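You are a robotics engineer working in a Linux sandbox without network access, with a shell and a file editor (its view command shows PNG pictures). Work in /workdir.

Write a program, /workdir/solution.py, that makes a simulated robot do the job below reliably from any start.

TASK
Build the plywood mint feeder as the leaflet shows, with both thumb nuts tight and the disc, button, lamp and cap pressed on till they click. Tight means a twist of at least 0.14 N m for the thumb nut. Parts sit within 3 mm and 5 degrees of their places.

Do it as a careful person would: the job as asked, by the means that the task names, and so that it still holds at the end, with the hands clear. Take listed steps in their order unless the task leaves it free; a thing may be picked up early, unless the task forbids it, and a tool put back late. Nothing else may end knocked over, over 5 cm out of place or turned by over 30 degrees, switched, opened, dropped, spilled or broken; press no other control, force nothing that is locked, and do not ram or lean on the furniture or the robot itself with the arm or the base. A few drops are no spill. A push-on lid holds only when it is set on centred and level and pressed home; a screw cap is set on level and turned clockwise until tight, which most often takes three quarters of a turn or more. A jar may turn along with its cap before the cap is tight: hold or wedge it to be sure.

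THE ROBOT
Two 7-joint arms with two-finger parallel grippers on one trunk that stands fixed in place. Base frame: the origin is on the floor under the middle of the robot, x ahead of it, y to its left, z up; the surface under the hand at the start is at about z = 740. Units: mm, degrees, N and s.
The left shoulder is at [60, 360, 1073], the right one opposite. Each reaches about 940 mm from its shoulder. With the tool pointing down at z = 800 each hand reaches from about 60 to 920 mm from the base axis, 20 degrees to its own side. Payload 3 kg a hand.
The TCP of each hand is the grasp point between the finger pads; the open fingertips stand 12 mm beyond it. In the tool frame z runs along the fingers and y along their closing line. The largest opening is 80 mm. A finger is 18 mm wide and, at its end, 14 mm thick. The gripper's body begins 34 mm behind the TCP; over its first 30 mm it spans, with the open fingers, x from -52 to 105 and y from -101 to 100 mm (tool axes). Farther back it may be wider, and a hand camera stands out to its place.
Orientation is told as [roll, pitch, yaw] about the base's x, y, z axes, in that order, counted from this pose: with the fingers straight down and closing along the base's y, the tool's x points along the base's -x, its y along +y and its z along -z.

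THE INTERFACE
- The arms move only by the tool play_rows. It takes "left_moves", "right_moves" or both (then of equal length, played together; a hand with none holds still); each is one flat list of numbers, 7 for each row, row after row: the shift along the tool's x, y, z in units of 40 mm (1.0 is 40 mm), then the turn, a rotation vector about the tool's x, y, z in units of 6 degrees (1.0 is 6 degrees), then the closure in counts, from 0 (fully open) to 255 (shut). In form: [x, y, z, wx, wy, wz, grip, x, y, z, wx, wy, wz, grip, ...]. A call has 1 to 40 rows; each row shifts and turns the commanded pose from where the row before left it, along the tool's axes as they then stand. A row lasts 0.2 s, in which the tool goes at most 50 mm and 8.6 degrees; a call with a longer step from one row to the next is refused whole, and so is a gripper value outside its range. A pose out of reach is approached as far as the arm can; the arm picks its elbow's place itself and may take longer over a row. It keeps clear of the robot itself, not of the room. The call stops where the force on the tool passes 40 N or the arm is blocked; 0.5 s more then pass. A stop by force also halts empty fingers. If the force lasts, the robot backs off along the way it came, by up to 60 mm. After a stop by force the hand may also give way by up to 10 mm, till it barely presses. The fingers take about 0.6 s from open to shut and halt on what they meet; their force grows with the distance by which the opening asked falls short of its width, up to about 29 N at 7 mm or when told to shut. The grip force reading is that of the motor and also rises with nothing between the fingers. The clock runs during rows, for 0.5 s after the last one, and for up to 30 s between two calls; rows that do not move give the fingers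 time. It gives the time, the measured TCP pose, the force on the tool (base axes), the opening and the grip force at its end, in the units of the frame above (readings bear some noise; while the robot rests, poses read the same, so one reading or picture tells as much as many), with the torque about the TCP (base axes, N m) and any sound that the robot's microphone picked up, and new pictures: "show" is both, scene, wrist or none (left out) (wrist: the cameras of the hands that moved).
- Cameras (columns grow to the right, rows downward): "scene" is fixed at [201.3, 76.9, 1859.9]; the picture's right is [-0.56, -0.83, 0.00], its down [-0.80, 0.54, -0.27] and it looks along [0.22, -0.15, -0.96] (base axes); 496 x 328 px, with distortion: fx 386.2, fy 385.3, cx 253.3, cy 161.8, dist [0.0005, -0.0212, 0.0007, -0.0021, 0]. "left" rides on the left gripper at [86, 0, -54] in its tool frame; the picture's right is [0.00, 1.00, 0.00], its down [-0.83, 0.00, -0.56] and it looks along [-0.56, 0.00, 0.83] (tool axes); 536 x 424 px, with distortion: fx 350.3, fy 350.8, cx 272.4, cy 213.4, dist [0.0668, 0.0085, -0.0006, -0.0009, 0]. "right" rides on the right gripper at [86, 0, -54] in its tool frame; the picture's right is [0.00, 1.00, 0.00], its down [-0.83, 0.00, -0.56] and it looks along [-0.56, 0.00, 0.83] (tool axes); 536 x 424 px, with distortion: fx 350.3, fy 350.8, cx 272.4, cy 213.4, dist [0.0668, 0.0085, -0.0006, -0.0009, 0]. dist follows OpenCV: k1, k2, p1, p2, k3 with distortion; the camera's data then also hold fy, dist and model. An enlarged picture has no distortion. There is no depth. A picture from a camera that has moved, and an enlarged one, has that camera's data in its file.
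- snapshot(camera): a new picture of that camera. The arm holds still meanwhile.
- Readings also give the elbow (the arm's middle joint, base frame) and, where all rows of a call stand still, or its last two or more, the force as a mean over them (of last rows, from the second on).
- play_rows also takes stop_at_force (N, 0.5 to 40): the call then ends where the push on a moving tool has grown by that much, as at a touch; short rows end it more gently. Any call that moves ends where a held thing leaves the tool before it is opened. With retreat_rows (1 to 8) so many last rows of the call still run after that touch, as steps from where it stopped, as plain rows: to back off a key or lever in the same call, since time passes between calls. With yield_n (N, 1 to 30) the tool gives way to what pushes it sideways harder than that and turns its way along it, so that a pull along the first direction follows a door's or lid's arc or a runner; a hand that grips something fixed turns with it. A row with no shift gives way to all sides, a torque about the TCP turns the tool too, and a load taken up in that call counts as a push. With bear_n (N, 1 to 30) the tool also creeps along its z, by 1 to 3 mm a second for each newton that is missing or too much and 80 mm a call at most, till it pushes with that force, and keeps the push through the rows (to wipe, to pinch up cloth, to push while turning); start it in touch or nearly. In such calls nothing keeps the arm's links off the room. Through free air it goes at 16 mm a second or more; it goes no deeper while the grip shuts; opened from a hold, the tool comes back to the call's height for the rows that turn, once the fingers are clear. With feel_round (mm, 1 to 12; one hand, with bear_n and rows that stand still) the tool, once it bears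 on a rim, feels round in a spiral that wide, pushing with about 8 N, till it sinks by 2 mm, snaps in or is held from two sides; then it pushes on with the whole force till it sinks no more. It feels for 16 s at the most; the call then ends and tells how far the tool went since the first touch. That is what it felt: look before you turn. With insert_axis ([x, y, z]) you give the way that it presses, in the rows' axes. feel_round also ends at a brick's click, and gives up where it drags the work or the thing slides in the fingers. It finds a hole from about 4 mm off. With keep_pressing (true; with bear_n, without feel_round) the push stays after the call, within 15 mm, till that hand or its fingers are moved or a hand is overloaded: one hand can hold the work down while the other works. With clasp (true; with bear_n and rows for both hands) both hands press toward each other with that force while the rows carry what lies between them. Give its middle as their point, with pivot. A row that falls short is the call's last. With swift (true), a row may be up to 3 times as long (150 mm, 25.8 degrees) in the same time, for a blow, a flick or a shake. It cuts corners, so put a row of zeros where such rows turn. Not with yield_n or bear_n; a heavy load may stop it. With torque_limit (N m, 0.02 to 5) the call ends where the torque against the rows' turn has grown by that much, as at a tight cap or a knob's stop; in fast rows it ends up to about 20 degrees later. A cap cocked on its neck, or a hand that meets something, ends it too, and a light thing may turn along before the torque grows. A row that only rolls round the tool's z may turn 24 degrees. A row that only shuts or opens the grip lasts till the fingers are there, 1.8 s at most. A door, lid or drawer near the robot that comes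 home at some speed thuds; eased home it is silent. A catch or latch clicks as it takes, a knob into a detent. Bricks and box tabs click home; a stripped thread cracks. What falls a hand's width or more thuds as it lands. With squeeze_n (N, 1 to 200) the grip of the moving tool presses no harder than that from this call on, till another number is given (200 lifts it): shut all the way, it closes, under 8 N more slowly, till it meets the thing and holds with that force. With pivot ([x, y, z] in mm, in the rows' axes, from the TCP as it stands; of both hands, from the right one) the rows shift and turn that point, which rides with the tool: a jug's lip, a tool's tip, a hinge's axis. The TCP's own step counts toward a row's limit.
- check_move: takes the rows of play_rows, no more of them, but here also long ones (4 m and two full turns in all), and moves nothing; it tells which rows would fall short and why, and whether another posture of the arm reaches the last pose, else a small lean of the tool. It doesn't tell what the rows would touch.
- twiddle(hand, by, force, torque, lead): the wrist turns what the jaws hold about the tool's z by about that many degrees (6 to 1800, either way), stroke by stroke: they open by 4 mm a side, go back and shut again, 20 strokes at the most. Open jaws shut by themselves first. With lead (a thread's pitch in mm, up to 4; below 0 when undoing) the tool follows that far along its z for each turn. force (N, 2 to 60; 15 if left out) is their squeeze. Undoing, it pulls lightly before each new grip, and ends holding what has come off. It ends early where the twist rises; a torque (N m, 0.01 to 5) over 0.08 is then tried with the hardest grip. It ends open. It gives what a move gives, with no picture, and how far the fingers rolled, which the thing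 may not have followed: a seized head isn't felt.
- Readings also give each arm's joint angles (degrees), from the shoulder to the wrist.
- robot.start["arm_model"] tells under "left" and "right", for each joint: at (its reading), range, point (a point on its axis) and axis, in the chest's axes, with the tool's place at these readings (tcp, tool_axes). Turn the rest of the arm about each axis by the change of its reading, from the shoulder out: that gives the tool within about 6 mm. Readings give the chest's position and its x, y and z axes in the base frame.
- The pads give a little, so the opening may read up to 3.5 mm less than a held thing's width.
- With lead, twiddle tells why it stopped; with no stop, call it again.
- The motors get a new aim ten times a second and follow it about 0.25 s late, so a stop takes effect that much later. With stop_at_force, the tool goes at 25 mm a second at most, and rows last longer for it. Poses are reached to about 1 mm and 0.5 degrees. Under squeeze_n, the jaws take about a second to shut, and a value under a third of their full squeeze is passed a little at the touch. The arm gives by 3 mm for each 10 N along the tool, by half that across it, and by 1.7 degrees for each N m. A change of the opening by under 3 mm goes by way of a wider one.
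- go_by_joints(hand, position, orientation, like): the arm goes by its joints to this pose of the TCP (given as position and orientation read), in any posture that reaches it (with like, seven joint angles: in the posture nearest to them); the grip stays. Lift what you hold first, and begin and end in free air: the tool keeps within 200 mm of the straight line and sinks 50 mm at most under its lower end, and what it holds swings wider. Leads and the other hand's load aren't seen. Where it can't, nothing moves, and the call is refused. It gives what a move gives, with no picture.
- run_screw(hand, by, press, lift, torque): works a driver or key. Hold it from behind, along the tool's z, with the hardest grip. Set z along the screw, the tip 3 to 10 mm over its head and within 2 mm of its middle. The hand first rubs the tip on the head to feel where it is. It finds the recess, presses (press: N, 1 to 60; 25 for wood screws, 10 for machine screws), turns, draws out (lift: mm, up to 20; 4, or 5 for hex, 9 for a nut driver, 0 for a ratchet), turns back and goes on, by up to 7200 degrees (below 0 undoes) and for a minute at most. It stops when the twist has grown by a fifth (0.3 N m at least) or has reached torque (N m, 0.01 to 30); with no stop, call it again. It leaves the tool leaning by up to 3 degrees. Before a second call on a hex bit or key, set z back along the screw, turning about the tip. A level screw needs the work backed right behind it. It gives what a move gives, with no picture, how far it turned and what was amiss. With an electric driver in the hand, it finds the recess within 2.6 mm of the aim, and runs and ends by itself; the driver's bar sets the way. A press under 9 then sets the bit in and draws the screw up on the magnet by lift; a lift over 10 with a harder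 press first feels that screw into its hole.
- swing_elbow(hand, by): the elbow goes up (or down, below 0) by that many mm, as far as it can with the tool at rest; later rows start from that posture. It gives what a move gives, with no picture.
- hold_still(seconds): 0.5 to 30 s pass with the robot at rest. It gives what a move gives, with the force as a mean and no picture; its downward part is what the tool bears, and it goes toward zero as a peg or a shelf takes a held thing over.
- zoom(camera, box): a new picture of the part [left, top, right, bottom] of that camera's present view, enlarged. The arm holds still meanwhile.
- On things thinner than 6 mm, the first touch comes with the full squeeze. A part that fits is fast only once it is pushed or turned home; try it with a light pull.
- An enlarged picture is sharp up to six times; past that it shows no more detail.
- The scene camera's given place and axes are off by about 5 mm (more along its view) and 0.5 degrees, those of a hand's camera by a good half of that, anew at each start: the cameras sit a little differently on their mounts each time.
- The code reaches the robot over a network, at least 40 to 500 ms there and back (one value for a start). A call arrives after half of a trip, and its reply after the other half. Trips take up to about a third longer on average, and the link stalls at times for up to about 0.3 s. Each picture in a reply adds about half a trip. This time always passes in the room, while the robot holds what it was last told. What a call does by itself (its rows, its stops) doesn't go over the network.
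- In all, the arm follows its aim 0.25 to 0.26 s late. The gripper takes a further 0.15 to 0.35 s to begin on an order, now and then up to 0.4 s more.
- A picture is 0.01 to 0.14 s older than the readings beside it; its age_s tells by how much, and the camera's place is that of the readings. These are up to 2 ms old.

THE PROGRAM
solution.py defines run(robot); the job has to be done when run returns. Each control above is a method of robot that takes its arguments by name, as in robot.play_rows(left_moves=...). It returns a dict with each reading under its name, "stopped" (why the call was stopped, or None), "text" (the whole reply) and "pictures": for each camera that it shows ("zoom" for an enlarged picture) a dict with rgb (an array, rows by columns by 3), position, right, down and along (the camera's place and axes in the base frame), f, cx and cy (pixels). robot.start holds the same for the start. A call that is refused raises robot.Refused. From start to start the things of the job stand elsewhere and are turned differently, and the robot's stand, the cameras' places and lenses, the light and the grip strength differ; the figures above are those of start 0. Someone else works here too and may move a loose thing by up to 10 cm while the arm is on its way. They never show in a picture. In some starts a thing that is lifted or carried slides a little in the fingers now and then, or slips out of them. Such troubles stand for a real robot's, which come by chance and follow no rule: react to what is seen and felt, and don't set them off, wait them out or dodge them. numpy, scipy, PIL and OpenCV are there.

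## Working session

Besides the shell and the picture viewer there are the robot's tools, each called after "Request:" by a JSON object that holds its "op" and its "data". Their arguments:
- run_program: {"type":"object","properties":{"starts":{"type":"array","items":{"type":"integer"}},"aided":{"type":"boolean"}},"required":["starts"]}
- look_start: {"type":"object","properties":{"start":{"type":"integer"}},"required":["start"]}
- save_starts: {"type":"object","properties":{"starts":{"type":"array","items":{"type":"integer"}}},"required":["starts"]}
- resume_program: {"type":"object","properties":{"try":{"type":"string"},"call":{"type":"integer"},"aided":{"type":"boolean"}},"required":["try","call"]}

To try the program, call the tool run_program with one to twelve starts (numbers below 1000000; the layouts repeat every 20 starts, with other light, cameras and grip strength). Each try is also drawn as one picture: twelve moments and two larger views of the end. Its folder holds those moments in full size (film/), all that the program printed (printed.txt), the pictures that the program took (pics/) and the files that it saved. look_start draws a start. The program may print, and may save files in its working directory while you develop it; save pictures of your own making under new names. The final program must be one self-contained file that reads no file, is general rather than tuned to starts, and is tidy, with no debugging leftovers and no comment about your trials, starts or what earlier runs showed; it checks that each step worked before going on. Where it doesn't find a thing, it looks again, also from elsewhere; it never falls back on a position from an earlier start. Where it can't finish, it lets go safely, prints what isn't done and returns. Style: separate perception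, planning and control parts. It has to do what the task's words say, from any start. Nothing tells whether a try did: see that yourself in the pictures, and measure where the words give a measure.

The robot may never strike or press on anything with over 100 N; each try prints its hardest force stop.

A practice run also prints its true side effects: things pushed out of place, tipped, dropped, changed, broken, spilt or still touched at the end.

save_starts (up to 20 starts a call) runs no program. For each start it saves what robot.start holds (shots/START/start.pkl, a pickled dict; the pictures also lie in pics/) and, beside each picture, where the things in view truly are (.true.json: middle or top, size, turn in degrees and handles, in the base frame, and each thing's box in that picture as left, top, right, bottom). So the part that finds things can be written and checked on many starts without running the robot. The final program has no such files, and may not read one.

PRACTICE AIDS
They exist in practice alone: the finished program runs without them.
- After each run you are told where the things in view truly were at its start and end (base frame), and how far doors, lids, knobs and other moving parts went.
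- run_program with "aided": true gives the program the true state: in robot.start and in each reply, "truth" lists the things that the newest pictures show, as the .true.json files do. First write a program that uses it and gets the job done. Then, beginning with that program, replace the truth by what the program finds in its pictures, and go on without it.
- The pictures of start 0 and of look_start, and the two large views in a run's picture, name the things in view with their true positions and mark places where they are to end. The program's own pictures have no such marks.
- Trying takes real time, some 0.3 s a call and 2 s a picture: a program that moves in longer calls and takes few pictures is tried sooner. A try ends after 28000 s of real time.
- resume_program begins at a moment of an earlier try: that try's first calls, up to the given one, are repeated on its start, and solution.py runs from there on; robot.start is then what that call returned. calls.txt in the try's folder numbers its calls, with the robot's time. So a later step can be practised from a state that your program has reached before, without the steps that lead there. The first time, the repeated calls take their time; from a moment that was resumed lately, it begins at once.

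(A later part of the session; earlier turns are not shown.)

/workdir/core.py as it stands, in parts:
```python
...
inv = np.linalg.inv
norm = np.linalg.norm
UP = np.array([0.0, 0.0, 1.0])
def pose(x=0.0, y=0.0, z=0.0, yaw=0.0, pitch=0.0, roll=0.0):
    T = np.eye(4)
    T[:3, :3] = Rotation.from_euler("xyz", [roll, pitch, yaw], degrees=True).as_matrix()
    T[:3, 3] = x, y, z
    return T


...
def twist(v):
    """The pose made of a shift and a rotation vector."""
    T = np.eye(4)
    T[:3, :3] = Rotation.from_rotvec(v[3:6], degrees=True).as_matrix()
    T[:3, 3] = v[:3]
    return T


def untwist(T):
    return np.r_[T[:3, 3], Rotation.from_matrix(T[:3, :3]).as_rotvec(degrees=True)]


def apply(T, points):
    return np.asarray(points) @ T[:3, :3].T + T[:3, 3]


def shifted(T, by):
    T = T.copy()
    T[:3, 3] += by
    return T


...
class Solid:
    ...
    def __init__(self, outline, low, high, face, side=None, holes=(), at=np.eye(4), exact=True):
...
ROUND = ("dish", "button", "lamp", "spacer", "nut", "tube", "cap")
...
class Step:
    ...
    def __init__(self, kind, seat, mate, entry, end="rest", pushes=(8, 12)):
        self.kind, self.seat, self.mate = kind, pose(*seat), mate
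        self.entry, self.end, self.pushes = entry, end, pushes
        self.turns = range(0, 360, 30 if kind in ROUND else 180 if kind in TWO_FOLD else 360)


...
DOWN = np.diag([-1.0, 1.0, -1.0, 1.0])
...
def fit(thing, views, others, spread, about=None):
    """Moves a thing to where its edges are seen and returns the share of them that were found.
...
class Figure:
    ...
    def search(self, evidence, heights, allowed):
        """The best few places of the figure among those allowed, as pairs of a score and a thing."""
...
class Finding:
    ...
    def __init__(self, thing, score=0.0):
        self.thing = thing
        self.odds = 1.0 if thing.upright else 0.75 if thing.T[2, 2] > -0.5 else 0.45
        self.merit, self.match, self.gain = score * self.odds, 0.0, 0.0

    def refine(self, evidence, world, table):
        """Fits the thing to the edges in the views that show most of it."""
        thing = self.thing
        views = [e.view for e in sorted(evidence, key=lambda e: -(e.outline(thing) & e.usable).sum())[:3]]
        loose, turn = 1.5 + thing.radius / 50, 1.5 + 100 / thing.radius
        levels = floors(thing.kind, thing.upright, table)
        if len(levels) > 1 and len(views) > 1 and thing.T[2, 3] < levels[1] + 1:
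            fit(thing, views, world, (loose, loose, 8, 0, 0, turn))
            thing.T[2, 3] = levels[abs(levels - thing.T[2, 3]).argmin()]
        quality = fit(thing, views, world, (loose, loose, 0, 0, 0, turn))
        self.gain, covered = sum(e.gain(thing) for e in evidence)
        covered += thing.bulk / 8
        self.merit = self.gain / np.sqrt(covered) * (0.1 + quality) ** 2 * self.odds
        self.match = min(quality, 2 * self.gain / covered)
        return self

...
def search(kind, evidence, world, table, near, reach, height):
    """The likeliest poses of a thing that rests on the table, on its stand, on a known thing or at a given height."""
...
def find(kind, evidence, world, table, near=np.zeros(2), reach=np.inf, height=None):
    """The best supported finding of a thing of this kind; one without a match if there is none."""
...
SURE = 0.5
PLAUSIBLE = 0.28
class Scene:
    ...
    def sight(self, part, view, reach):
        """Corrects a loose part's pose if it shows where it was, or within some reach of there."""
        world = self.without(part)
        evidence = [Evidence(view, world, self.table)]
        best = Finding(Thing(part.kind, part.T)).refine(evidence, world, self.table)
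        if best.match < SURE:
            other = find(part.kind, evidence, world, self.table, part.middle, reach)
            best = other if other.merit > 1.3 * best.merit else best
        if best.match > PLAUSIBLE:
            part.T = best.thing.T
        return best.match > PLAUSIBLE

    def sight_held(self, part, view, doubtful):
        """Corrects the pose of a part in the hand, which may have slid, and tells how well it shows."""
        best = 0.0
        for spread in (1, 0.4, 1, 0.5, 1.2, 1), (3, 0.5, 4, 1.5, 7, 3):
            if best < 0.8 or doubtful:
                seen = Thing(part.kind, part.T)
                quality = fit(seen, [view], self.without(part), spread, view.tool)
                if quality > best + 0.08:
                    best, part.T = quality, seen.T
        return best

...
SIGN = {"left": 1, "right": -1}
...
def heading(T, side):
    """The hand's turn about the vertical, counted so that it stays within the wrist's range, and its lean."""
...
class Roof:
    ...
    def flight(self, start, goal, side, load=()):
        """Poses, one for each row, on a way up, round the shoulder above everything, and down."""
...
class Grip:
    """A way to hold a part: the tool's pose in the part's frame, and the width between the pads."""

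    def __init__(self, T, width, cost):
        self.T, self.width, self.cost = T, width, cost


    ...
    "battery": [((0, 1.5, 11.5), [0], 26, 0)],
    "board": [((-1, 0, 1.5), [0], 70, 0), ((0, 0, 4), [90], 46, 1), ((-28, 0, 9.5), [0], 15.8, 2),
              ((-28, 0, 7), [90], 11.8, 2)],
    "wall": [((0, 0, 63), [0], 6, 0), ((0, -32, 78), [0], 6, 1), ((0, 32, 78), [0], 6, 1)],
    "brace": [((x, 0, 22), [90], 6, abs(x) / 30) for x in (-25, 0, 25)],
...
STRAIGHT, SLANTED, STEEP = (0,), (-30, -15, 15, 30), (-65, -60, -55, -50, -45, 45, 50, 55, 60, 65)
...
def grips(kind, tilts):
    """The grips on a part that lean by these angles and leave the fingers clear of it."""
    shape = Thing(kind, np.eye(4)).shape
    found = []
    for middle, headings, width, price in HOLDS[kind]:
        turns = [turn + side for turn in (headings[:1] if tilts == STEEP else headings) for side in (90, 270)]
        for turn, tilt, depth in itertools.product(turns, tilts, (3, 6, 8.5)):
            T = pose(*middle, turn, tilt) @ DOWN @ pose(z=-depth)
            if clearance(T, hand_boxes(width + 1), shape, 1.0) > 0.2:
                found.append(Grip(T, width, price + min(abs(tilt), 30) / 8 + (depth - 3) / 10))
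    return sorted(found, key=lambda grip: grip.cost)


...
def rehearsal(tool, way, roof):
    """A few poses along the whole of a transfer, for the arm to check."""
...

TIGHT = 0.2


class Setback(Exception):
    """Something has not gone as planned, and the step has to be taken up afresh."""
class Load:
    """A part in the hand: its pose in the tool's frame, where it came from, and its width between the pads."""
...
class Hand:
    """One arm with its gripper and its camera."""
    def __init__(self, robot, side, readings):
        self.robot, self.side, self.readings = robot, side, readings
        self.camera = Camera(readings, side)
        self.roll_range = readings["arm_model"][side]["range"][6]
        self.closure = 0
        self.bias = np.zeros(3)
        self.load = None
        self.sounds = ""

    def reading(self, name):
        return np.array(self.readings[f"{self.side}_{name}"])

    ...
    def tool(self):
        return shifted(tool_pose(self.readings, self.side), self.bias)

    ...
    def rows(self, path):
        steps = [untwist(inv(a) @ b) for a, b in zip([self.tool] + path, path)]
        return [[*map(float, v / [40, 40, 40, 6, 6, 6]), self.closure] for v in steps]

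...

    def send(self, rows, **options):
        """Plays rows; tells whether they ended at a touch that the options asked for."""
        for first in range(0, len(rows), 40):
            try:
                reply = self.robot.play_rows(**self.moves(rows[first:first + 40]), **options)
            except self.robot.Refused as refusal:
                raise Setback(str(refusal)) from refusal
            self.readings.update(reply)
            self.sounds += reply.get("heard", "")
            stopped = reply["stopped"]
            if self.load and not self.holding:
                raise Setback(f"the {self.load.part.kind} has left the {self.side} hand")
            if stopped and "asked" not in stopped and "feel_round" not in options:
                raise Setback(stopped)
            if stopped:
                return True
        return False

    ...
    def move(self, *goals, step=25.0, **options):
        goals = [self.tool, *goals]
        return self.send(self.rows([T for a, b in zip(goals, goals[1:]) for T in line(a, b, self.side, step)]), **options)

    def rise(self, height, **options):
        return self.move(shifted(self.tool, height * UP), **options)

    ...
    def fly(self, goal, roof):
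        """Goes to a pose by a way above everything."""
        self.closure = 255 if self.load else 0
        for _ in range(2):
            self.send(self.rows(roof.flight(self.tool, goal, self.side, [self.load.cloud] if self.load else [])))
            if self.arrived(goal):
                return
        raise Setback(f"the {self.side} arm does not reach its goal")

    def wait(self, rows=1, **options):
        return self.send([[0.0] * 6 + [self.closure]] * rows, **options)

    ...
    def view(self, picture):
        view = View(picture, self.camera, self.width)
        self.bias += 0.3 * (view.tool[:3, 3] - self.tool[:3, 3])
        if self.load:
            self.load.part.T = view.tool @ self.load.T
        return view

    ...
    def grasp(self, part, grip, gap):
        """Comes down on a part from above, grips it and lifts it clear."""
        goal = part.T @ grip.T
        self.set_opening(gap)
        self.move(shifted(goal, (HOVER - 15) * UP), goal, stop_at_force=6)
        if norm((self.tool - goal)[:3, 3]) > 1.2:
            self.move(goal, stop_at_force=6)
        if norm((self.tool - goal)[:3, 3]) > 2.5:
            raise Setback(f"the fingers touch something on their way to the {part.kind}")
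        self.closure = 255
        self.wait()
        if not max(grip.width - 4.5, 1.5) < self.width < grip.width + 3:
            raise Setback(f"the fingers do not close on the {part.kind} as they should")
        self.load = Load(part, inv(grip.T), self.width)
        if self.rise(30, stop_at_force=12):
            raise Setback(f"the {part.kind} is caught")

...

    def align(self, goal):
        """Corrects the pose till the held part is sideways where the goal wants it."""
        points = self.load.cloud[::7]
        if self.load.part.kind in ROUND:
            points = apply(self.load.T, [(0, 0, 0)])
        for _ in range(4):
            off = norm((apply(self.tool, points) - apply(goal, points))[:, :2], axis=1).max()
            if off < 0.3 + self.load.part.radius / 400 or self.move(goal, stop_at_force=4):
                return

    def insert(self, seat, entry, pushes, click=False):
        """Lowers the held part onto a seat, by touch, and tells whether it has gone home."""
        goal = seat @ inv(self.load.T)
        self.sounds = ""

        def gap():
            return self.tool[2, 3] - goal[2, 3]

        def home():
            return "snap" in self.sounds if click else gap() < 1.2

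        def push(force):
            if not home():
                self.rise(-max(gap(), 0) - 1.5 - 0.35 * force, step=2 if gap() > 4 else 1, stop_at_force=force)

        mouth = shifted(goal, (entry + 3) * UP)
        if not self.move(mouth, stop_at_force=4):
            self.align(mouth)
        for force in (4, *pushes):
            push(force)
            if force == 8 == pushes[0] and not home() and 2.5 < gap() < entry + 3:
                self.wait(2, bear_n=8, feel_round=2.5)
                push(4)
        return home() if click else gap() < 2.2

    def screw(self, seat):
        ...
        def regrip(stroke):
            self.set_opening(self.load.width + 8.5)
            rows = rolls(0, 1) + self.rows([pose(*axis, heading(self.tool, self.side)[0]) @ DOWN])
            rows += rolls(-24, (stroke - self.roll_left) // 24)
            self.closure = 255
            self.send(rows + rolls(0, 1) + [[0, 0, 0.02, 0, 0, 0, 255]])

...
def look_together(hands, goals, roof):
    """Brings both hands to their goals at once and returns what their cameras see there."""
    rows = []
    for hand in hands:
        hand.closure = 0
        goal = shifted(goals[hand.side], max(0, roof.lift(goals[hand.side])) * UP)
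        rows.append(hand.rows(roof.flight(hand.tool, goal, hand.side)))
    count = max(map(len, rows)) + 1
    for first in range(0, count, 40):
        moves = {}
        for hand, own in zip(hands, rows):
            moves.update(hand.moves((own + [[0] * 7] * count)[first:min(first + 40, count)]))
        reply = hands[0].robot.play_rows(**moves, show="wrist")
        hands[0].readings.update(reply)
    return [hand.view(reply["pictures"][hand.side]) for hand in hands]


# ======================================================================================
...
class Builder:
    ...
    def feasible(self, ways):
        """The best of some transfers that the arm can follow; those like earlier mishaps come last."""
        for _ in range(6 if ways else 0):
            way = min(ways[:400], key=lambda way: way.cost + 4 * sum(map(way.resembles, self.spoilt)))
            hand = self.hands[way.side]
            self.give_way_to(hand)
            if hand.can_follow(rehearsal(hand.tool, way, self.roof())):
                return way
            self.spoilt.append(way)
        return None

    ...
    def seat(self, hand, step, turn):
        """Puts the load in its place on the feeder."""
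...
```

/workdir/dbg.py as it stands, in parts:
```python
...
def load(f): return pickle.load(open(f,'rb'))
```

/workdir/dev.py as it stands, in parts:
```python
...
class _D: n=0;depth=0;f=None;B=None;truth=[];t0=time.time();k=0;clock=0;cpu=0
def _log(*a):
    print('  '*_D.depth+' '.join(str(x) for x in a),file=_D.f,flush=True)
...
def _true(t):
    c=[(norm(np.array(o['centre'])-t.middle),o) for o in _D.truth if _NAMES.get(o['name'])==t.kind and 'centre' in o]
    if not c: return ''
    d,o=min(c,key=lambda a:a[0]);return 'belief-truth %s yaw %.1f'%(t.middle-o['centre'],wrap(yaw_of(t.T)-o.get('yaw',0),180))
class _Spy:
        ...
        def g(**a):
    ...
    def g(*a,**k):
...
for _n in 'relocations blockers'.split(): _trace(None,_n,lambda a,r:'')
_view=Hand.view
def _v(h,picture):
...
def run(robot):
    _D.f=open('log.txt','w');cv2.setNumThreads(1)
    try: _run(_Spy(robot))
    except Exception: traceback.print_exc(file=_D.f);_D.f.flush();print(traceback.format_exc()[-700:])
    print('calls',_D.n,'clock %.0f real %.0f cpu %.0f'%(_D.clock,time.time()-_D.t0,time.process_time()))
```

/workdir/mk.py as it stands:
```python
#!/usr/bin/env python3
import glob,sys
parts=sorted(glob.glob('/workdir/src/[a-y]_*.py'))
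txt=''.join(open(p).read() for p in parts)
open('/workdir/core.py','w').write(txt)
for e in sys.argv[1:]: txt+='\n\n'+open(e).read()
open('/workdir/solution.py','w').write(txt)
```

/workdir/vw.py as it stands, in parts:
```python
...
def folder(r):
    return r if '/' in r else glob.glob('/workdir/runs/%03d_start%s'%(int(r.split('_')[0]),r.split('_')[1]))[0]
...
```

```bash
cd /workdir; python3 - <<'EOF'
def sub(p,*pairs):
    s=open(p).read()
    for a,b in zip(pairs[::2],pairs[1::2]):
        assert s.count(a)==1,(p,a,s.count(a));s=s.replace(a,b)
    open(p,'w').write(s)
open('ed.py','w').write('''def sub(p,*pairs):
    p='/workdir/src/'+{'a':'a_geometry','b':'b_models','c':'c_perception','d':'d_search','e':'e_scene','f':'f_planning','g':'g_control','h':'h_task'}[p]+'.py' if len(p)==1 else p
    s=open(p).read()
    for a,b in zip(pairs[::2],pairs[1::2]):
        if isinstance(a,tuple):
            assert s.count(a[0])==1,(p,a,s.count(a[0]));i=s.index(a[0]);j=s.index(a[1],i) if a[1] else len(s);s=s[:i]+b+s[j:]
        else: assert s.count(a)==1,(p,a,s.count(a));s=s.replace(a,b)
    open(p,'w').write(s)
''')
from ed import sub
sub('d',"self.merit, self.match, self.gain = score * self.odds, 0.0, 0.0","self.merit, self.match, self.gain, self.edges = score * self.odds, 0.0, 0.0, 0.0",
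"quality = fit(thing, views, world, (loose, loose, 0, 0, 0, turn))","self.edges = fit(thing, views, world, (loose, loose, 0, 0, 0, turn))",
"(0.1 + quality) ** 2","(0.1 + self.edges) ** 2","min(quality, 2 * self.gain","min(self.edges, 2 * self.gain")
sub('e',("        if best.match < SURE:\n            other = find(part.kind","    def sight_held"),'''        if best.edges < SURE:
            other = find(part.kind, evidence, world, self.table, part.middle, reach)
            best = other if other.merit > 1.3 * best.merit else best
        if best.edges < SURE and best.match < PLAUSIBLE:
            return False
        part.T = best.thing.T
        return True

''')
sub('f',('    "board": [((-1, 0, 1.5)','    "wall": [(('),'''    "board": [((0, 0, 6.5), [90], 44.6, 0), ((-1, 0, 1.5), [0], 70, 2), ((-28, 0, 9.5), [0], 15.8, 3),
              ((-28, 0, 7), [90], 11.8, 3)],
''')
sub('g','''        self.sounds = ""

    def reading''','''        self.sounds = ""
        self.aim, self.doubt = self.tool, 1.0

    def reading''',
"zip([self.tool] + path, path)","zip([self.aim] + path, path)",
'''    def send(self, rows, **options):''','''    def follow(self, rows, stopped):
        """Keeps track of the commanded pose, round which the measured one scatters by the motors' steps."""
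        for row in rows:
            self.aim = self.aim @ twist(row[:6] * ROW)
            self.doubt += 0.02 + norm(row[:3]) / 50
        off = untwist(inv(self.aim) @ self.tool)
        gain = 1.0 if stopped or norm(off[:3]) > 2.5 or norm(off[3:]) > 1 else self.doubt / (self.doubt + 1)
        self.aim, self.doubt = self.aim @ twist(gain * off), gain

    def send(self, rows, **options):''',
"v / [40, 40, 40, 6, 6, 6]","v / ROW",
"TIGHT = 0.2\n","ROW = np.array([40.0, 40.0, 40.0, 6.0, 6.0, 6.0])\nTIGHT = 0.2\n",
'''            stopped = reply["stopped"]
''','''            stopped = reply["stopped"]
            self.follow(rows[first:first + 40], stopped)
''',
"goals = [self.tool, *goals]","goals = [self.aim, *goals]",
"self.move(shifted(self.tool, height * UP), **options)","self.move(shifted(self.aim, height * UP), **options)",
"roof.flight(self.tool, goal, self.side, [self","roof.flight(self.aim, goal, self.side, [self",
'''        self.bias += 0.3 * (view.tool[:3, 3] - self.tool[:3, 3])
''','''        change = 0.3 * (view.tool[:3, 3] - self.tool[:3, 3])
        self.bias, self.aim = self.bias + change, shifted(self.aim, change)
''',
("        if norm((self.tool - goal)[:3, 3]) > 1.2:","        self.closure = 255\n        self.wait()"),'''        off = apply(inv(goal), self.tool[:3, 3]) * [1, 0, 1]
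        if norm(off) > max(2.0, 10 - grip.depth):
            raise Setback(f"the fingers touch something on their way to the {part.kind}")
''',
"Load(part, inv(grip.T), self.width)","Load(part, shifted(inv(grip.T), -off), self.width)",
("    def align(self, goal):","    def insert("),"",
("        mouth = shifted(goal, (entry + 3)","        return home() if click"),'''        def askew():
            points = apply(self.load.T, [(0, 0, 0)]) if self.load.part.kind in ROUND else self.load.cloud
            return norm((apply(self.tool, points) - apply(goal, points))[:, :2], axis=1).max()

        mouth = shifted(goal, (entry + 3) * UP)
        if not self.move(mouth, stop_at_force=4):
            self.move(mouth, shifted(goal, -3 * UP), step=2, stop_at_force=4)
        for _ in range(2):
            if entry - 1.2 < gap() < entry + 1.5 and askew() > 0.5:
                self.move(mouth)
                self.move(mouth, shifted(goal, -3 * UP), step=2, stop_at_force=4)
        for force in pushes:
            push(force)
            if force == 8 == pushes[0] and not home() and 2.5 < gap() < entry + 3:
                self.wait(2, bear_n=8, feel_round=2.5)
                push(4)
''',
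"roof.flight(hand.tool, goal, hand.side)","roof.flight(hand.aim, goal, hand.side)",
'''        hands[0].readings.update(reply)
''','''        hands[0].readings.update(reply)
    for hand in hands:
        hand.follow([], True)
''',
"self.rows([pose(*axis, heading(self.tool, self.side)[0]) @ DOWN])","self.rows([pose(*axis, heading(self.aim, self.side)[0]) @ DOWN])")
sub('f',"""    def __init__(self, T, width, cost):
        self.T, self.width, self.cost = T, width, cost""","""    def __init__(self, T, width, depth, cost):
        self.T, self.width, self.depth, self.cost = T, width, depth, cost""","Grip(T, width, price +","Grip(T, width, depth, price +")
sub('h',"rehearsal(hand.tool, way","rehearsal(hand.aim, way")
sub('dev.py',"_view=Hand.view","""_follow=Hand.follow
def _f(h,rows,stopped):
    A=h.aim
    for r in rows: A=A@twist(r[:6]*ROW)
    _D.inn.append((h.side,len(rows),bool(stopped),A,h.tool,h.doubt));_follow(h,rows,stopped)
_D.inn=[];Hand.follow=_f
_ins=Hand.insert
def _in(h,seat,*a):
    _log('tool goal',(seat@inv(h.load.T))[:3,3]-h.bias);return _ins(h,seat,*a)
Hand.insert=_in
_view=Hand.view""","    print('calls'","    pickle.dump(_D.inn,open('inn.pkl','wb'))\n    print('calls'")
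EOF
python3 mk.py dev.py; python3 -c "
from core import *
print([(g.width,g.depth,g.cost) for g in grips('board',STRAIGHT)])"; git add -A src dev.py >/dev/null 2>&1; git commit -qm wip 2>&1 | tail -1
```

```text
[(44.6, 8.5, 0.55), (44.6, 8.5, 0.55), (70, 3, 2.0), (70, 3, 2.0), (70, 6, 2.3), (70, 6, 2.3), (70, 8.5, 2.55), (70, 8.5, 2.55), (15.8, 8.5, 3.55), (15.8, 8.5, 3.55)]
bash: line 239: git: command not found
```

Request:
{"op": "run_program", "data": {"starts": [40,43,47,50], "aided": true}}

```text
start 40: the program ran to its end; ended at 1026 s after 410 calls; force stops 0; side effects: none; picture: runs/020_start40/film.png
truly, at the start (base frame, mm): feeder base middle [480.0, -39.0, 751.0], turned -94.0 degrees; side wall middle [370.0, 175.0, 790.0], turned -90.0 degrees; cross brace middle [338.0, 305.0, 758.0], turned -90.0 degrees; side wall middle [370.0, 125.0, 790.0], turned -90.0 degrees; cross brace middle [382.0, 305.0, 758.0], turned -90.0 degrees; servo plate middle [460.0, 305.0, 759.0], turned -90.0 degrees; controller board middle [489.0, 150.0, 756.0], turned -101.0 degrees; block battery middle [524.0, 308.0, 749.0], turned 94.0 degrees; catch dish middle [624.0, -6.0, 750.0], turned -93.0 degrees; hopper bridge middle [332.0, -40.0, 759.0], turned 0.0 degrees; feeder deck middle [385.0, -290.0, 785.0], turned -90.0 degrees; servo middle [455.0, -452.0, 766.0], turned -151.0 degrees; spacer middle [649.0, -255.0, 752.0], turned 100.0 degrees; spacer middle [289.0, -86.0, 752.0], turned 11.0 degrees; hopper tube middle [628.0, -367.0, 782.0], turned 48.0 degrees; start button middle [632.0, -434.0, 756.0], turned -32.0 degrees
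truly, at the end (base frame, mm): feeder base middle [479.0, -36.0, 751.0], turned -95.0 degrees; side wall middle [484.0, 13.0, 791.0], turned -95.0 degrees; side wall middle [475.0, -86.0, 791.0], turned -95.0 degrees; catch dish middle [445.0, -24.0, 757.0], turned -117.0 degrees; hopper bridge middle [478.0, -62.0, 866.0], turned -95.0 degrees; feeder deck middle [479.0, -36.0, 855.0], turned -95.0 degrees; hopper tube middle [477.0, -62.0, 887.0], turned -140.0 degrees; start button middle [452.0, -107.0, 836.0], turned -100.0 degrees; pilot lamp middle [495.0, -111.0, 836.0], turned 126.0 degrees; thumb nut middle [534.0, -67.0, 876.0], turned -111.0 degrees; thumb nut middle [420.0, -58.0, 876.0], turned 55.0 degrees; pocket disc middle [480.0, -27.0, 848.0], turned 144.0 degrees; hopper cap middle [477.0, -62.0, 928.0], turned 58.0 degrees
Taking up the dish again: the cap has left the left hand.
Taking up the battery again: the fingers touch something on their way to the battery.
Taking up the nut again: the fingers touch something on their way to the nut.
The feeder is built.
calls 410 clock 1026 real 1583 cpu 189

start 43: the program ran to its end; ended at 761 s after 335 calls; force stops 0; side effects: none; picture: runs/020_start43/film.png
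truly, at the start (base frame, mm): feeder base middle [511.0, -73.0, 751.0], turned -92.0 degrees; side wall middle [420.0, 125.0, 790.0], turned -90.0 degrees; cross brace middle [388.0, 255.0, 758.0], turned -90.0 degrees; side wall middle [420.0, 75.0, 790.0], turned -90.0 degrees; cross brace middle [432.0, 255.0, 758.0], turned -90.0 degrees; servo plate middle [510.0, 255.0, 759.0], turned -90.0 degrees; controller board middle [556.0, 119.0, 756.0], turned 89.0 degrees; block battery middle [600.0, 333.0, 749.0], turned 80.0 degrees; catch dish middle [678.0, 222.0, 750.0], turned 107.0 degrees; hopper bridge middle [382.0, -90.0, 759.0], turned 0.0 degrees; feeder deck middle [435.0, -340.0, 785.0], turned -90.0 degrees; servo middle [731.0, -332.0, 766.0], turned -139.0 degrees; spacer middle [353.0, -480.0, 752.0], turned 124.0 degrees; spacer middle [654.0, -213.0, 752.0], turned -46.0 degrees; hopper tube middle [662.0, -69.0, 782.0], turned -141.0 degrees; start button middle [540.0, -512.0, 756.0], turned 126.0 degrees
truly, at the end (base frame, mm): feeder base middle [506.0, -66.0, 751.0], turned -91.0 degrees; side wall middle [507.0, -16.0, 791.0], turned -91.0 degrees; side wall middle [505.0, -116.0, 791.0], turned 89.0 degrees; hopper bridge middle [382.0, -90.0, 759.0], turned 0.0 degrees; feeder deck middle [506.0, -66.0, 855.0], turned -91.0 degrees; spacer middle [449.0, -91.0, 850.0], turned 138.0 degrees; spacer middle [688.0, -294.0, 746.0], turned 7.0 degrees; hopper tube middle [662.0, -69.0, 782.0], turned -141.0 degrees; start button middle [483.0, -138.0, 836.0], turned 49.0 degrees; pilot lamp middle [527.0, -139.0, 836.0], turned 180.0 degrees; thumb nut middle [460.0, -507.0, 747.0], turned 67.0 degrees; thumb nut middle [634.0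, -530.0, 747.0], turned 74.0 degrees; pocket disc middle [506.0, -57.0, 848.0], turned -91.0 degrees; hopper cap middle [643.0, 8.0, 746.0], turned -118.0 degrees
Taking up the board again: the fingers touch something on their way to the board.
Taking up the board again: the fingers touch something on their way to the board.
Taking up the lamp again: the fingers touch something on their way to the lamp.
Taking up the lamp again: the lamp does not go home.
Taking up the spacer again: the spacer does not lie as it was first seen.
Stopped: no grip brings the spacer to its place.  Not done: spacer, bridge, nut, nut, tube, cap.
calls 335 clock 760 real 1039 cpu 159

start 47: the program ran to its end; ended at 1019 s after 411 calls; force stops 0; side effects: none; picture: runs/020_start47/film.png
truly, at the start (base frame, mm): feeder base middle [431.0, -12.0, 751.0], turned -88.0 degrees; side wall middle [320.0, 225.0, 790.0], turned -90.0 degrees; cross brace middle [288.0, 355.0, 758.0], turned -90.0 degrees; side wall middle [320.0, 175.0, 790.0], turned -90.0 degrees; cross brace middle [332.0, 355.0, 758.0], turned -90.0 degrees; servo plate middle [410.0, 355.0, 759.0], turned -90.0 degrees; controller board middle [532.0, 316.0, 746.0], turned -180.0 degrees; block battery middle [481.0, 419.0, 749.0], turned 127.0 degrees; catch dish middle [589.0, -10.0, 750.0], turned -97.0 degrees; hopper bridge middle [282.0, 10.0, 759.0], turned 0.0 degrees; feeder deck middle [335.0, -240.0, 785.0], turned -90.0 degrees; servo middle [231.0, -166.0, 766.0], turned -112.0 degrees; spacer middle [611.0, -170.0, 752.0], turned 73.0 degrees; spacer middle [601.0, -300.0, 752.0], turned -128.0 degrees; hopper tube middle [586.0, -102.0, 782.0], turned -137.0 degrees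; start button middle [549.0, -165.0, 756.0], turned 107.0 degrees
truly, at the end (base frame, mm): feeder base middle [431.0, -12.0, 751.0], turned -88.0 degrees; side wall middle [430.0, 37.0, 791.0], turned 92.0 degrees; side wall middle [433.0, -62.0, 791.0], turned -88.0 degrees; block battery middle [428.0, 65.0, 756.0], turned -88.0 degrees; catch dish middle [395.0, -3.0, 757.0], turned -113.0 degrees; hopper bridge middle [432.0, -39.0, 866.0], turned -89.0 degrees; feeder deck middle [431.0, -12.0, 855.0], turned -88.0 degrees; hopper tube middle [431.0, -39.0, 887.0], turned 43.0 degrees; start button middle [411.0, -86.0, 836.0], turned -11.0 degrees; pilot lamp middle [455.0, -85.0, 836.0], turned 33.0 degrees; thumb nut middle [375.0, -40.0, 876.0], turned 0.0 degrees; thumb nut middle [489.0, -37.0, 876.0], turned 141.0 degrees; pocket disc middle [432.0, -3.0, 848.0], turned -88.0 degrees; hopper cap middle [431.0, -39.0, 928.0], turned -78.0 degrees
Taking up the dish again: the fingers touch something on their way to the dish.
Taking up the dish again: the dish has left the right hand.
Taking up the spacer again: the fingers touch something on their way to the spacer.
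The feeder is built.
calls 411 clock 1019 real 1564 cpu 181

start 50: the program ran to its end; ended at 1107 s after 450 calls; force stops 0; side effects: none; picture: runs/020_start50/film.png
truly, at the start (base frame, mm): feeder base middle [626.0, -28.0, 751.0], turned -95.0 degrees; side wall middle [520.0, 175.0, 790.0], turned -90.0 degrees; cross brace middle [488.0, 305.0, 758.0], turned -90.0 degrees; side wall middle [520.0, 125.0, 790.0], turned -90.0 degrees; cross brace middle [532.0, 305.0, 758.0], turned -90.0 degrees; servo plate middle [610.0, 305.0, 759.0], turned -90.0 degrees; controller board middle [645.0, 158.0, 756.0], turned -97.0 degrees; block battery middle [763.0, 316.0, 749.0], turned -120.0 degrees; catch dish middle [765.0, 50.0, 750.0], turned -18.0 degrees; hopper bridge middle [482.0, -40.0, 759.0], turned 0.0 degrees; feeder deck middle [535.0, -290.0, 785.0], turned -90.0 degrees; servo middle [775.0, -387.0, 766.0], turned -68.0 degrees; spacer middle [635.0, -204.0, 752.0], turned -11.0 degrees; spacer middle [744.0, -441.0, 752.0], turned 28.0 degrees; hopper tube middle [769.0, -175.0, 782.0], turned 104.0 degrees; start button middle [702.0, -454.0, 756.0], turned 62.0 degrees
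truly, at the end (base frame, mm): feeder base middle [627.0, -28.0, 751.0], turned -95.0 degrees; side wall middle [632.0, 22.0, 791.0], turned -95.0 degrees; side wall middle [623.0, -77.0, 791.0], turned -95.0 degrees; hopper bridge middle [625.0, -53.0, 866.0], turned -95.0 degrees; feeder deck middle [628.0, -27.0, 855.0], turned -95.0 degrees; hopper tube middle [625.0, -52.0, 887.0], turned -102.0 degrees; start button middle [599.0, -98.0, 836.0], turned 152.0 degrees; pilot lamp middle [643.0, -102.0, 836.0], turned 145.0 degrees; thumb nut middle [682.0, -58.0, 876.0], turned 20.0 degrees; thumb nut middle [569.0, -48.0, 876.0], turned -161.0 degrees; pocket disc middle [629.0, -17.0, 848.0], turned -95.0 degrees; hopper cap middle [625.0, -52.0, 928.0], turned 109.0 degrees
Taking up the dish again: the fingers touch something on their way to the dish.
Taking up the lamp again: the fingers touch something on their way to the lamp.
Taking up the bridge again: the fingers touch something on their way to the bridge.
Taking up the bridge again: the fingers touch something on their way to the bridge.
Taking up the bridge again: the bridge does not lie as it was first seen.
Taking up the nut again: the fingers touch something on their way to the nut.
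The feeder is built.
calls 450 clock 1107 real 1668 cpu 181
```

View /workdir/runs/020_start40/film.png

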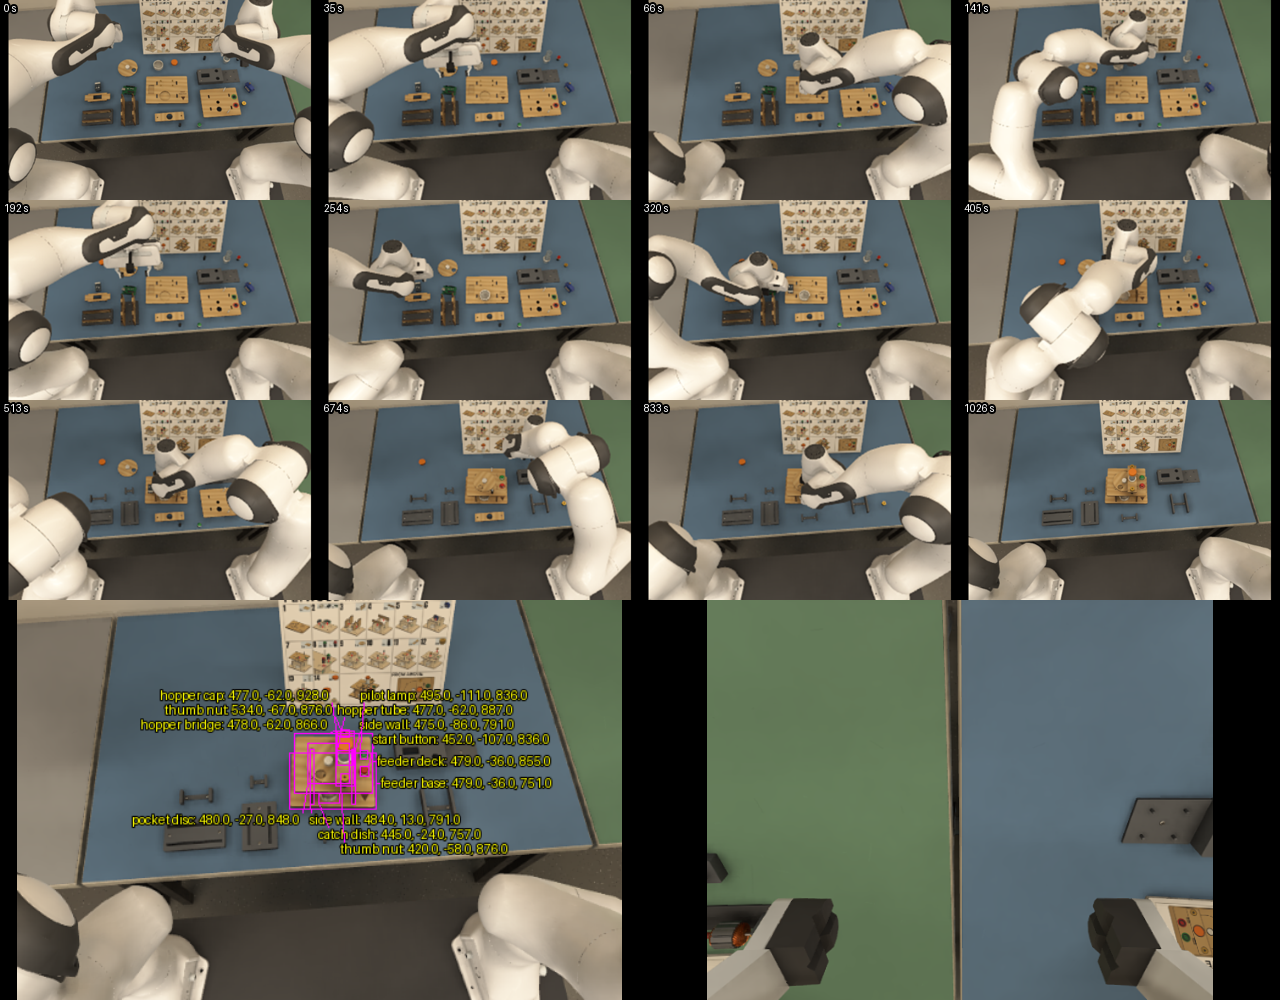

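```bash
cd /workdir; mkdir -p bak; cp -r src bak/src_020; cat > lg.py <<'EOF'
import sys,re,glob
# compact view of a log: lg.py run_start [from-pattern] [n lines]
r=sys.argv[1];f=glob.glob('/workdir/runs/%03d_start%s/log.txt'%(int(r.split('_')[0]),r.split('_')[1]))[0]
L=[re.sub(r' +',' ',l.strip()).replace('[ ','[').replace("{'stop_at_force': ",'{sf').replace('belief-truth','b-t') for l in open(f)]
L=[re.sub(r' cpu[\d.]+| j7 -?\d+' if len(sys.argv)<5 else 'xxx','',l) for l in L]
L=[re.sub(r'^= (sight\w*)\(\w+\(.*?\), ',r'= \1(',l) for l in L]
if len(sys.argv)<4: L=[re.sub(r' M\[.*?\]','',l) for l in L]
p=sys.argv[2];n=int(sys.argv[3]) if len(sys.argv)>3 else 0
if p.startswith('#'): i=next(k for k,l in enumerate(L) if l.startswith(p+' '));print('\n'.join(l[:210] for l in L[i:i+n]))
elif n:
    for i,l in enumerate(L):
        if re.search(p,l): print('\n'.join(x[:210] for x in (L[i+n:i+1] if n<0 else L[i:i+n])));print('--')
else: print('\n'.join(l[:210] for l in L if re.search(p,l)))
EOF
for s in 40 43 47 50; do echo == $s; python3 lg.py 20_$s '^! grasp' -3; done
```

```text
== 40
= sight(view44, 110) -> True (524.1 307.9 740.3 y94.1 t0.0) b-t [0.04 -0.17 -0.43] yaw 0.1
> grasp(battery(524.1 307.9 740.3 y94.1 t0.0), Grip, 38)
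#72 257s L5 [519.9 307.6 760.7] F[0.1 -0.9 0.8] M[0.03 -0.03 0.01] w38.1 {sf6}
! grasp Setback the fingers touch something on their way to the battery
--
= sight(view105, 110) -> True (591.1 -467.4 740.3 y-156.7 t0.0)
> grasp(nut(591.1 -467.4 740.3 y-156.7 t0.0), Grip, 31.60)
#300 739s R5 [591. -465.5 759.1] F[-0.1 0.1 0.4] M[0.01 -0.01 0. ] w31.4 {sf6}
! grasp Setback the fingers touch something on their way to the nut
--
== 43
= sight(view30, 110) -> True (555.8 120.1 749.8 y88.8 t0.0) b-t [-0.22 0.3 -0.18] yaw -0.2
> grasp(board(555.8 120.1 749.8 y88.8 t0.0), Grip, 80)
#66 200s L5 [554.1 117.9 761.8] F[0.6 -0.9 0. ] M[-0.01 0.04 0. ] w79.9 {sf6} TOUCH
! grasp Setback the fingers touch something on their way to the board
--
= sight(view31, 110) -> True (555.7 120.1 749.8 y88.8 t0.0) b-t [-0.27 0.31 -0.18] yaw -0.2
> grasp(board(555.7 120.1 749.8 y88.8 t0.0), Grip, 80)
#72 220s R5 [556.1 119.1 762.3] F[0.3 -0.7 0.4] M[0.04 0.03 -0.03] w79.9 {sf6} TOUCH
! grasp Setback the fingers touch something on their way to the board
--
= sight(view69, 110) -> True (685.9 -395.3 739.8 y-171.5 t0.0)
> grasp(lamp(685.9 -395.3 739.8 y-171.5 t0.0), Grip, 28.20)
#230 555s R5 [684.4 -397.5 773.1] F[0.5 0.6 0.2] M[-0.01 -0.03 -0.01] w28.4 {sf6}
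! grasp Setback the fingers touch something on their way to the lamp
--
== 47
= sight(view23, 110) -> True (589.1 -10.3 740.6 y113.7 t0.0) b-t [0.12 -0.34 0.63] yaw 30.7
> grasp(dish(589.1 -10.3 740.6 y113.7 t0.0), Grip, 63.80)
#41 148s L5 [589.9 -8.6 763.6] F[-0.5 -0.6 -0.6] M[0.01 0.03 0.03] w63.9 {sf6}
! grasp Setback the fingers touch something on their way to the dish
--
= sight(view94, 110) -> True (611.7 -170.0 740.6 y-118.8 t0.0) b-t [0.73 -0.02 1.08] yaw -11.8
> grasp(spacer(611.7 -170.0 740.6 y-118.8 t0.0), Grip, 24.90)
#275 664s R5 [611. -169.5 764.8] F[0. -0.5 -0.2] M[-0.01 -0.04 0. ] w24.6 {sf6}
! grasp Setback the fingers touch something on their way to the spacer
--
== 50
= sight(view26, 110) -> True (765.4 50.7 739.8 y-131.4 t0.0) b-t [0.37 0.71 -0.19] yaw 66.6
> grasp(dish(765.4 50.7 739.8 y-131.4 t0.0), Grip, 63.80)
#48 206s L5 [763.5 50.3 758.9] F[-0.9 0.3 -0.1] M[-0.02 -0.02 -0.02] w63.9 {sf6}
! grasp Setback the fingers touch something on their way to the dish
--
= sight(view72, 110) -> True (752.1 -99.6 739.8 y83.1 t0.0)
> grasp(lamp(752.1 -99.6 739.8 y83.1 t0.0), Grip, 28.20)
#223 559s R5 [749.5 -96.9 775.5] F[-0.4 -1.1 0.3] M[0. 0.03 0.02] w28.5 {sf6}
! grasp Setback the fingers touch something on their way to the lamp
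--
= sight(view89, 110) -> True (483.2 -39.8 755.8 y-180.0 t0.0) b-t [1.19 0.2 -0.24] yaw 0.0
> grasp(bridge(483.2 -39.8 755.8 y-180.0 t0.0), Grip, 70)
#292 710s R5 [483. -2.8 774. ] F[0.4 -0.5 0.9] M[-0.06 -0.02 -0.01] w70.0 {sf6} TOUCH
! grasp Setback the fingers touch something on their way to the bridge
--
= sight(view90, 110) -> True (482.4 -40.9 755.8 y179.8 t0.0) b-t [0.41 0.14 -0.24] yaw -0.2
> grasp(bridge(482.4 -40.9 755.8 y179.8 t0.0), Grip, 70)
#300 732s L5 [484.1 -80. 773.7] F[-0.2 -0.7 0.1] M[-0.01 0.04 -0.03] w70.2 {sf6} TOUCH
! grasp Setback the fingers touch something on their way to the bridge
--
= sight(view102, 110) -> True (539.2 -431.1 739.8 y59.6 t0.0)
> grasp(nut(539.2 -431.1 739.8 y59.6 t0.0), Grip, 31.60)
#373 919s R5 [540.5 -430.2 759.5] F[-0.1 -0.6 -1.2] M[0. -0.02 0.01] w32.4 {sf6}
! grasp Setback the fingers touch something on their way to the nut
--
```

```bash
cd /workdir; cat > t22.py <<'EOF'
from vw import *
R=[]
for f in sys.argv[1:]:
  I=dbg.load(folder(f)+'/inn.pkl')
  for side in SIGN:
    J=[i for i in I if i[0]==side]
    for a,b in zip(J,J[1:]):
        if b[2] or b[1]==0: continue
        R.append((b[1],norm((b[4]-a[4])[:3,3]),norm(untwist(inv(a[4])@b[4])[3:]),a[2],*(b[4]-b[3])[:3,3],*untwist(b[4]@inv(b[3]))[3:],b[5],*b[4][:3,3],SIGN[side]))
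R=np.array(R)
for lab,m in (('still',R[:,1]<1),('1-20',(R[:,1]>1)&(R[:,1]<20)),('20-45',(R[:,1]>20)&(R[:,1]<45)),('45-100',(R[:,1]>45)&(R[:,1]<100)),('100-300',(R[:,1]>100)&(R[:,1]<300)),('300+',R[:,1]>300)):
    for st in (0,1):
        r=R[m&(R[:,3]==st)]
        if len(r): print('%-8s after stop %d n %3d'%(lab,st,len(r)),'med',np.median(r[:,4:10],0),'mad',1.48*np.median(abs(r[:,4:10]),0),'p90',np.percentile(norm(r[:,4:7],axis=1),90).round(2),'max',norm(r[:,4:7],axis=1).max().round(1))
EOF
python3 t22.py 20_40 20_43 20_47 20_50; python3 lg.py 20_40 '#68' 12;  python3 lg.py 20_50 '#219' 8
```

```text
still    after stop 0 n 146 med [-0.07  0.12 -0.01  0.    0.    0.  ] mad [0.33 0.4  0.41 0.1  0.09 0.14] p90 1.22 max 1.9
still    after stop 1 n  78 med [0. 0. 0. 0. 0. 0.] mad [0.15 0.15 0.   0.   0.   0.  ] p90 0.93 max 6.7
1-20     after stop 0 n  89 med [ 0.04 -0.1   0.16  0.   -0.01  0.  ] mad [0.66 0.64 0.78 0.14 0.13 0.17] p90 1.77 max 2.3
1-20     after stop 1 n  31 med [-0.04  0.11 -0.05  0.   -0.04  0.  ] mad [0.99 0.91 0.3  0.08 0.11 0.1 ] p90 1.4 max 10.1
20-45    after stop 0 n 141 med [-0.05 -0.05 -0.02  0.   -0.   -0.  ] mad [0.73 0.81 0.74 0.09 0.1  0.12] p90 1.98 max 3.4
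20-45    after stop 1 n   6 med [-0.3 -1.1 -0.2 -0.   0.   0. ] mad [1.11 1.63 1.41 0.   0.   0.  ] p90 3.37 max 3.7
45-100   after stop 0 n 221 med [-0.03  0.05 -0.1   0.   -0.    0.  ] mad [0.75 0.85 0.88 0.1  0.12 0.09] p90 2.56 max 7.2
100-300  after stop 0 n  66 med [-0.23 -0.05 -0.08  0.02  0.01  0.06] mad [1.11 1.04 0.97 0.15 0.15 0.19] p90 2.82 max 4.5
100-300  after stop 1 n  12 med [-0.31 -0.74 -0.69  0.09  0.07  0.03] mad [0.98 1.51 1.98 0.15 0.15 0.22] p90 3.32 max 4.1
300+     after stop 0 n 150 med [-0.01  0.08 -0.02 -0.02 -0.   -0.  ] mad [1.25 1.12 1.13 0.15 0.15 0.19] p90 3.63 max 5.4
300+     after stop 1 n   4 med [-1.51 -1.85  0.64  0.06 -0.05  0.05] mad [2.24 2.74 2.22 0.23 0.28 0.13] p90 4.86 max 5.7Traceback (most recent call last):
  File "/workdir/lg.py", line 9, in <module>
    if p.startswith('#'): i=next(k for k,l in enumerate(L) if l.startswith(p+' '));print('\n'.join(l[:210] for l in L[i:i+n]))
                            ~~~~^^^^^^^^^^^^^^^^^^^^^^^^^^^^^^^^^^^^^^^^^^^^^^^^^^
StopIteration
Traceback (most recent call last):
  File "/workdir/lg.py", line 9, in <module>
    if p.startswith('#'): i=next(k for k,l in enumerate(L) if l.startswith(p+' '));print('\n'.join(l[:210] for l in L[i:i+n]))
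                            ~~~~^^^^^^^^^^^^^^^^^^^^^^^^^^^^^^^^^^^^^^^^^^^^^^^^^^
StopIteration
```

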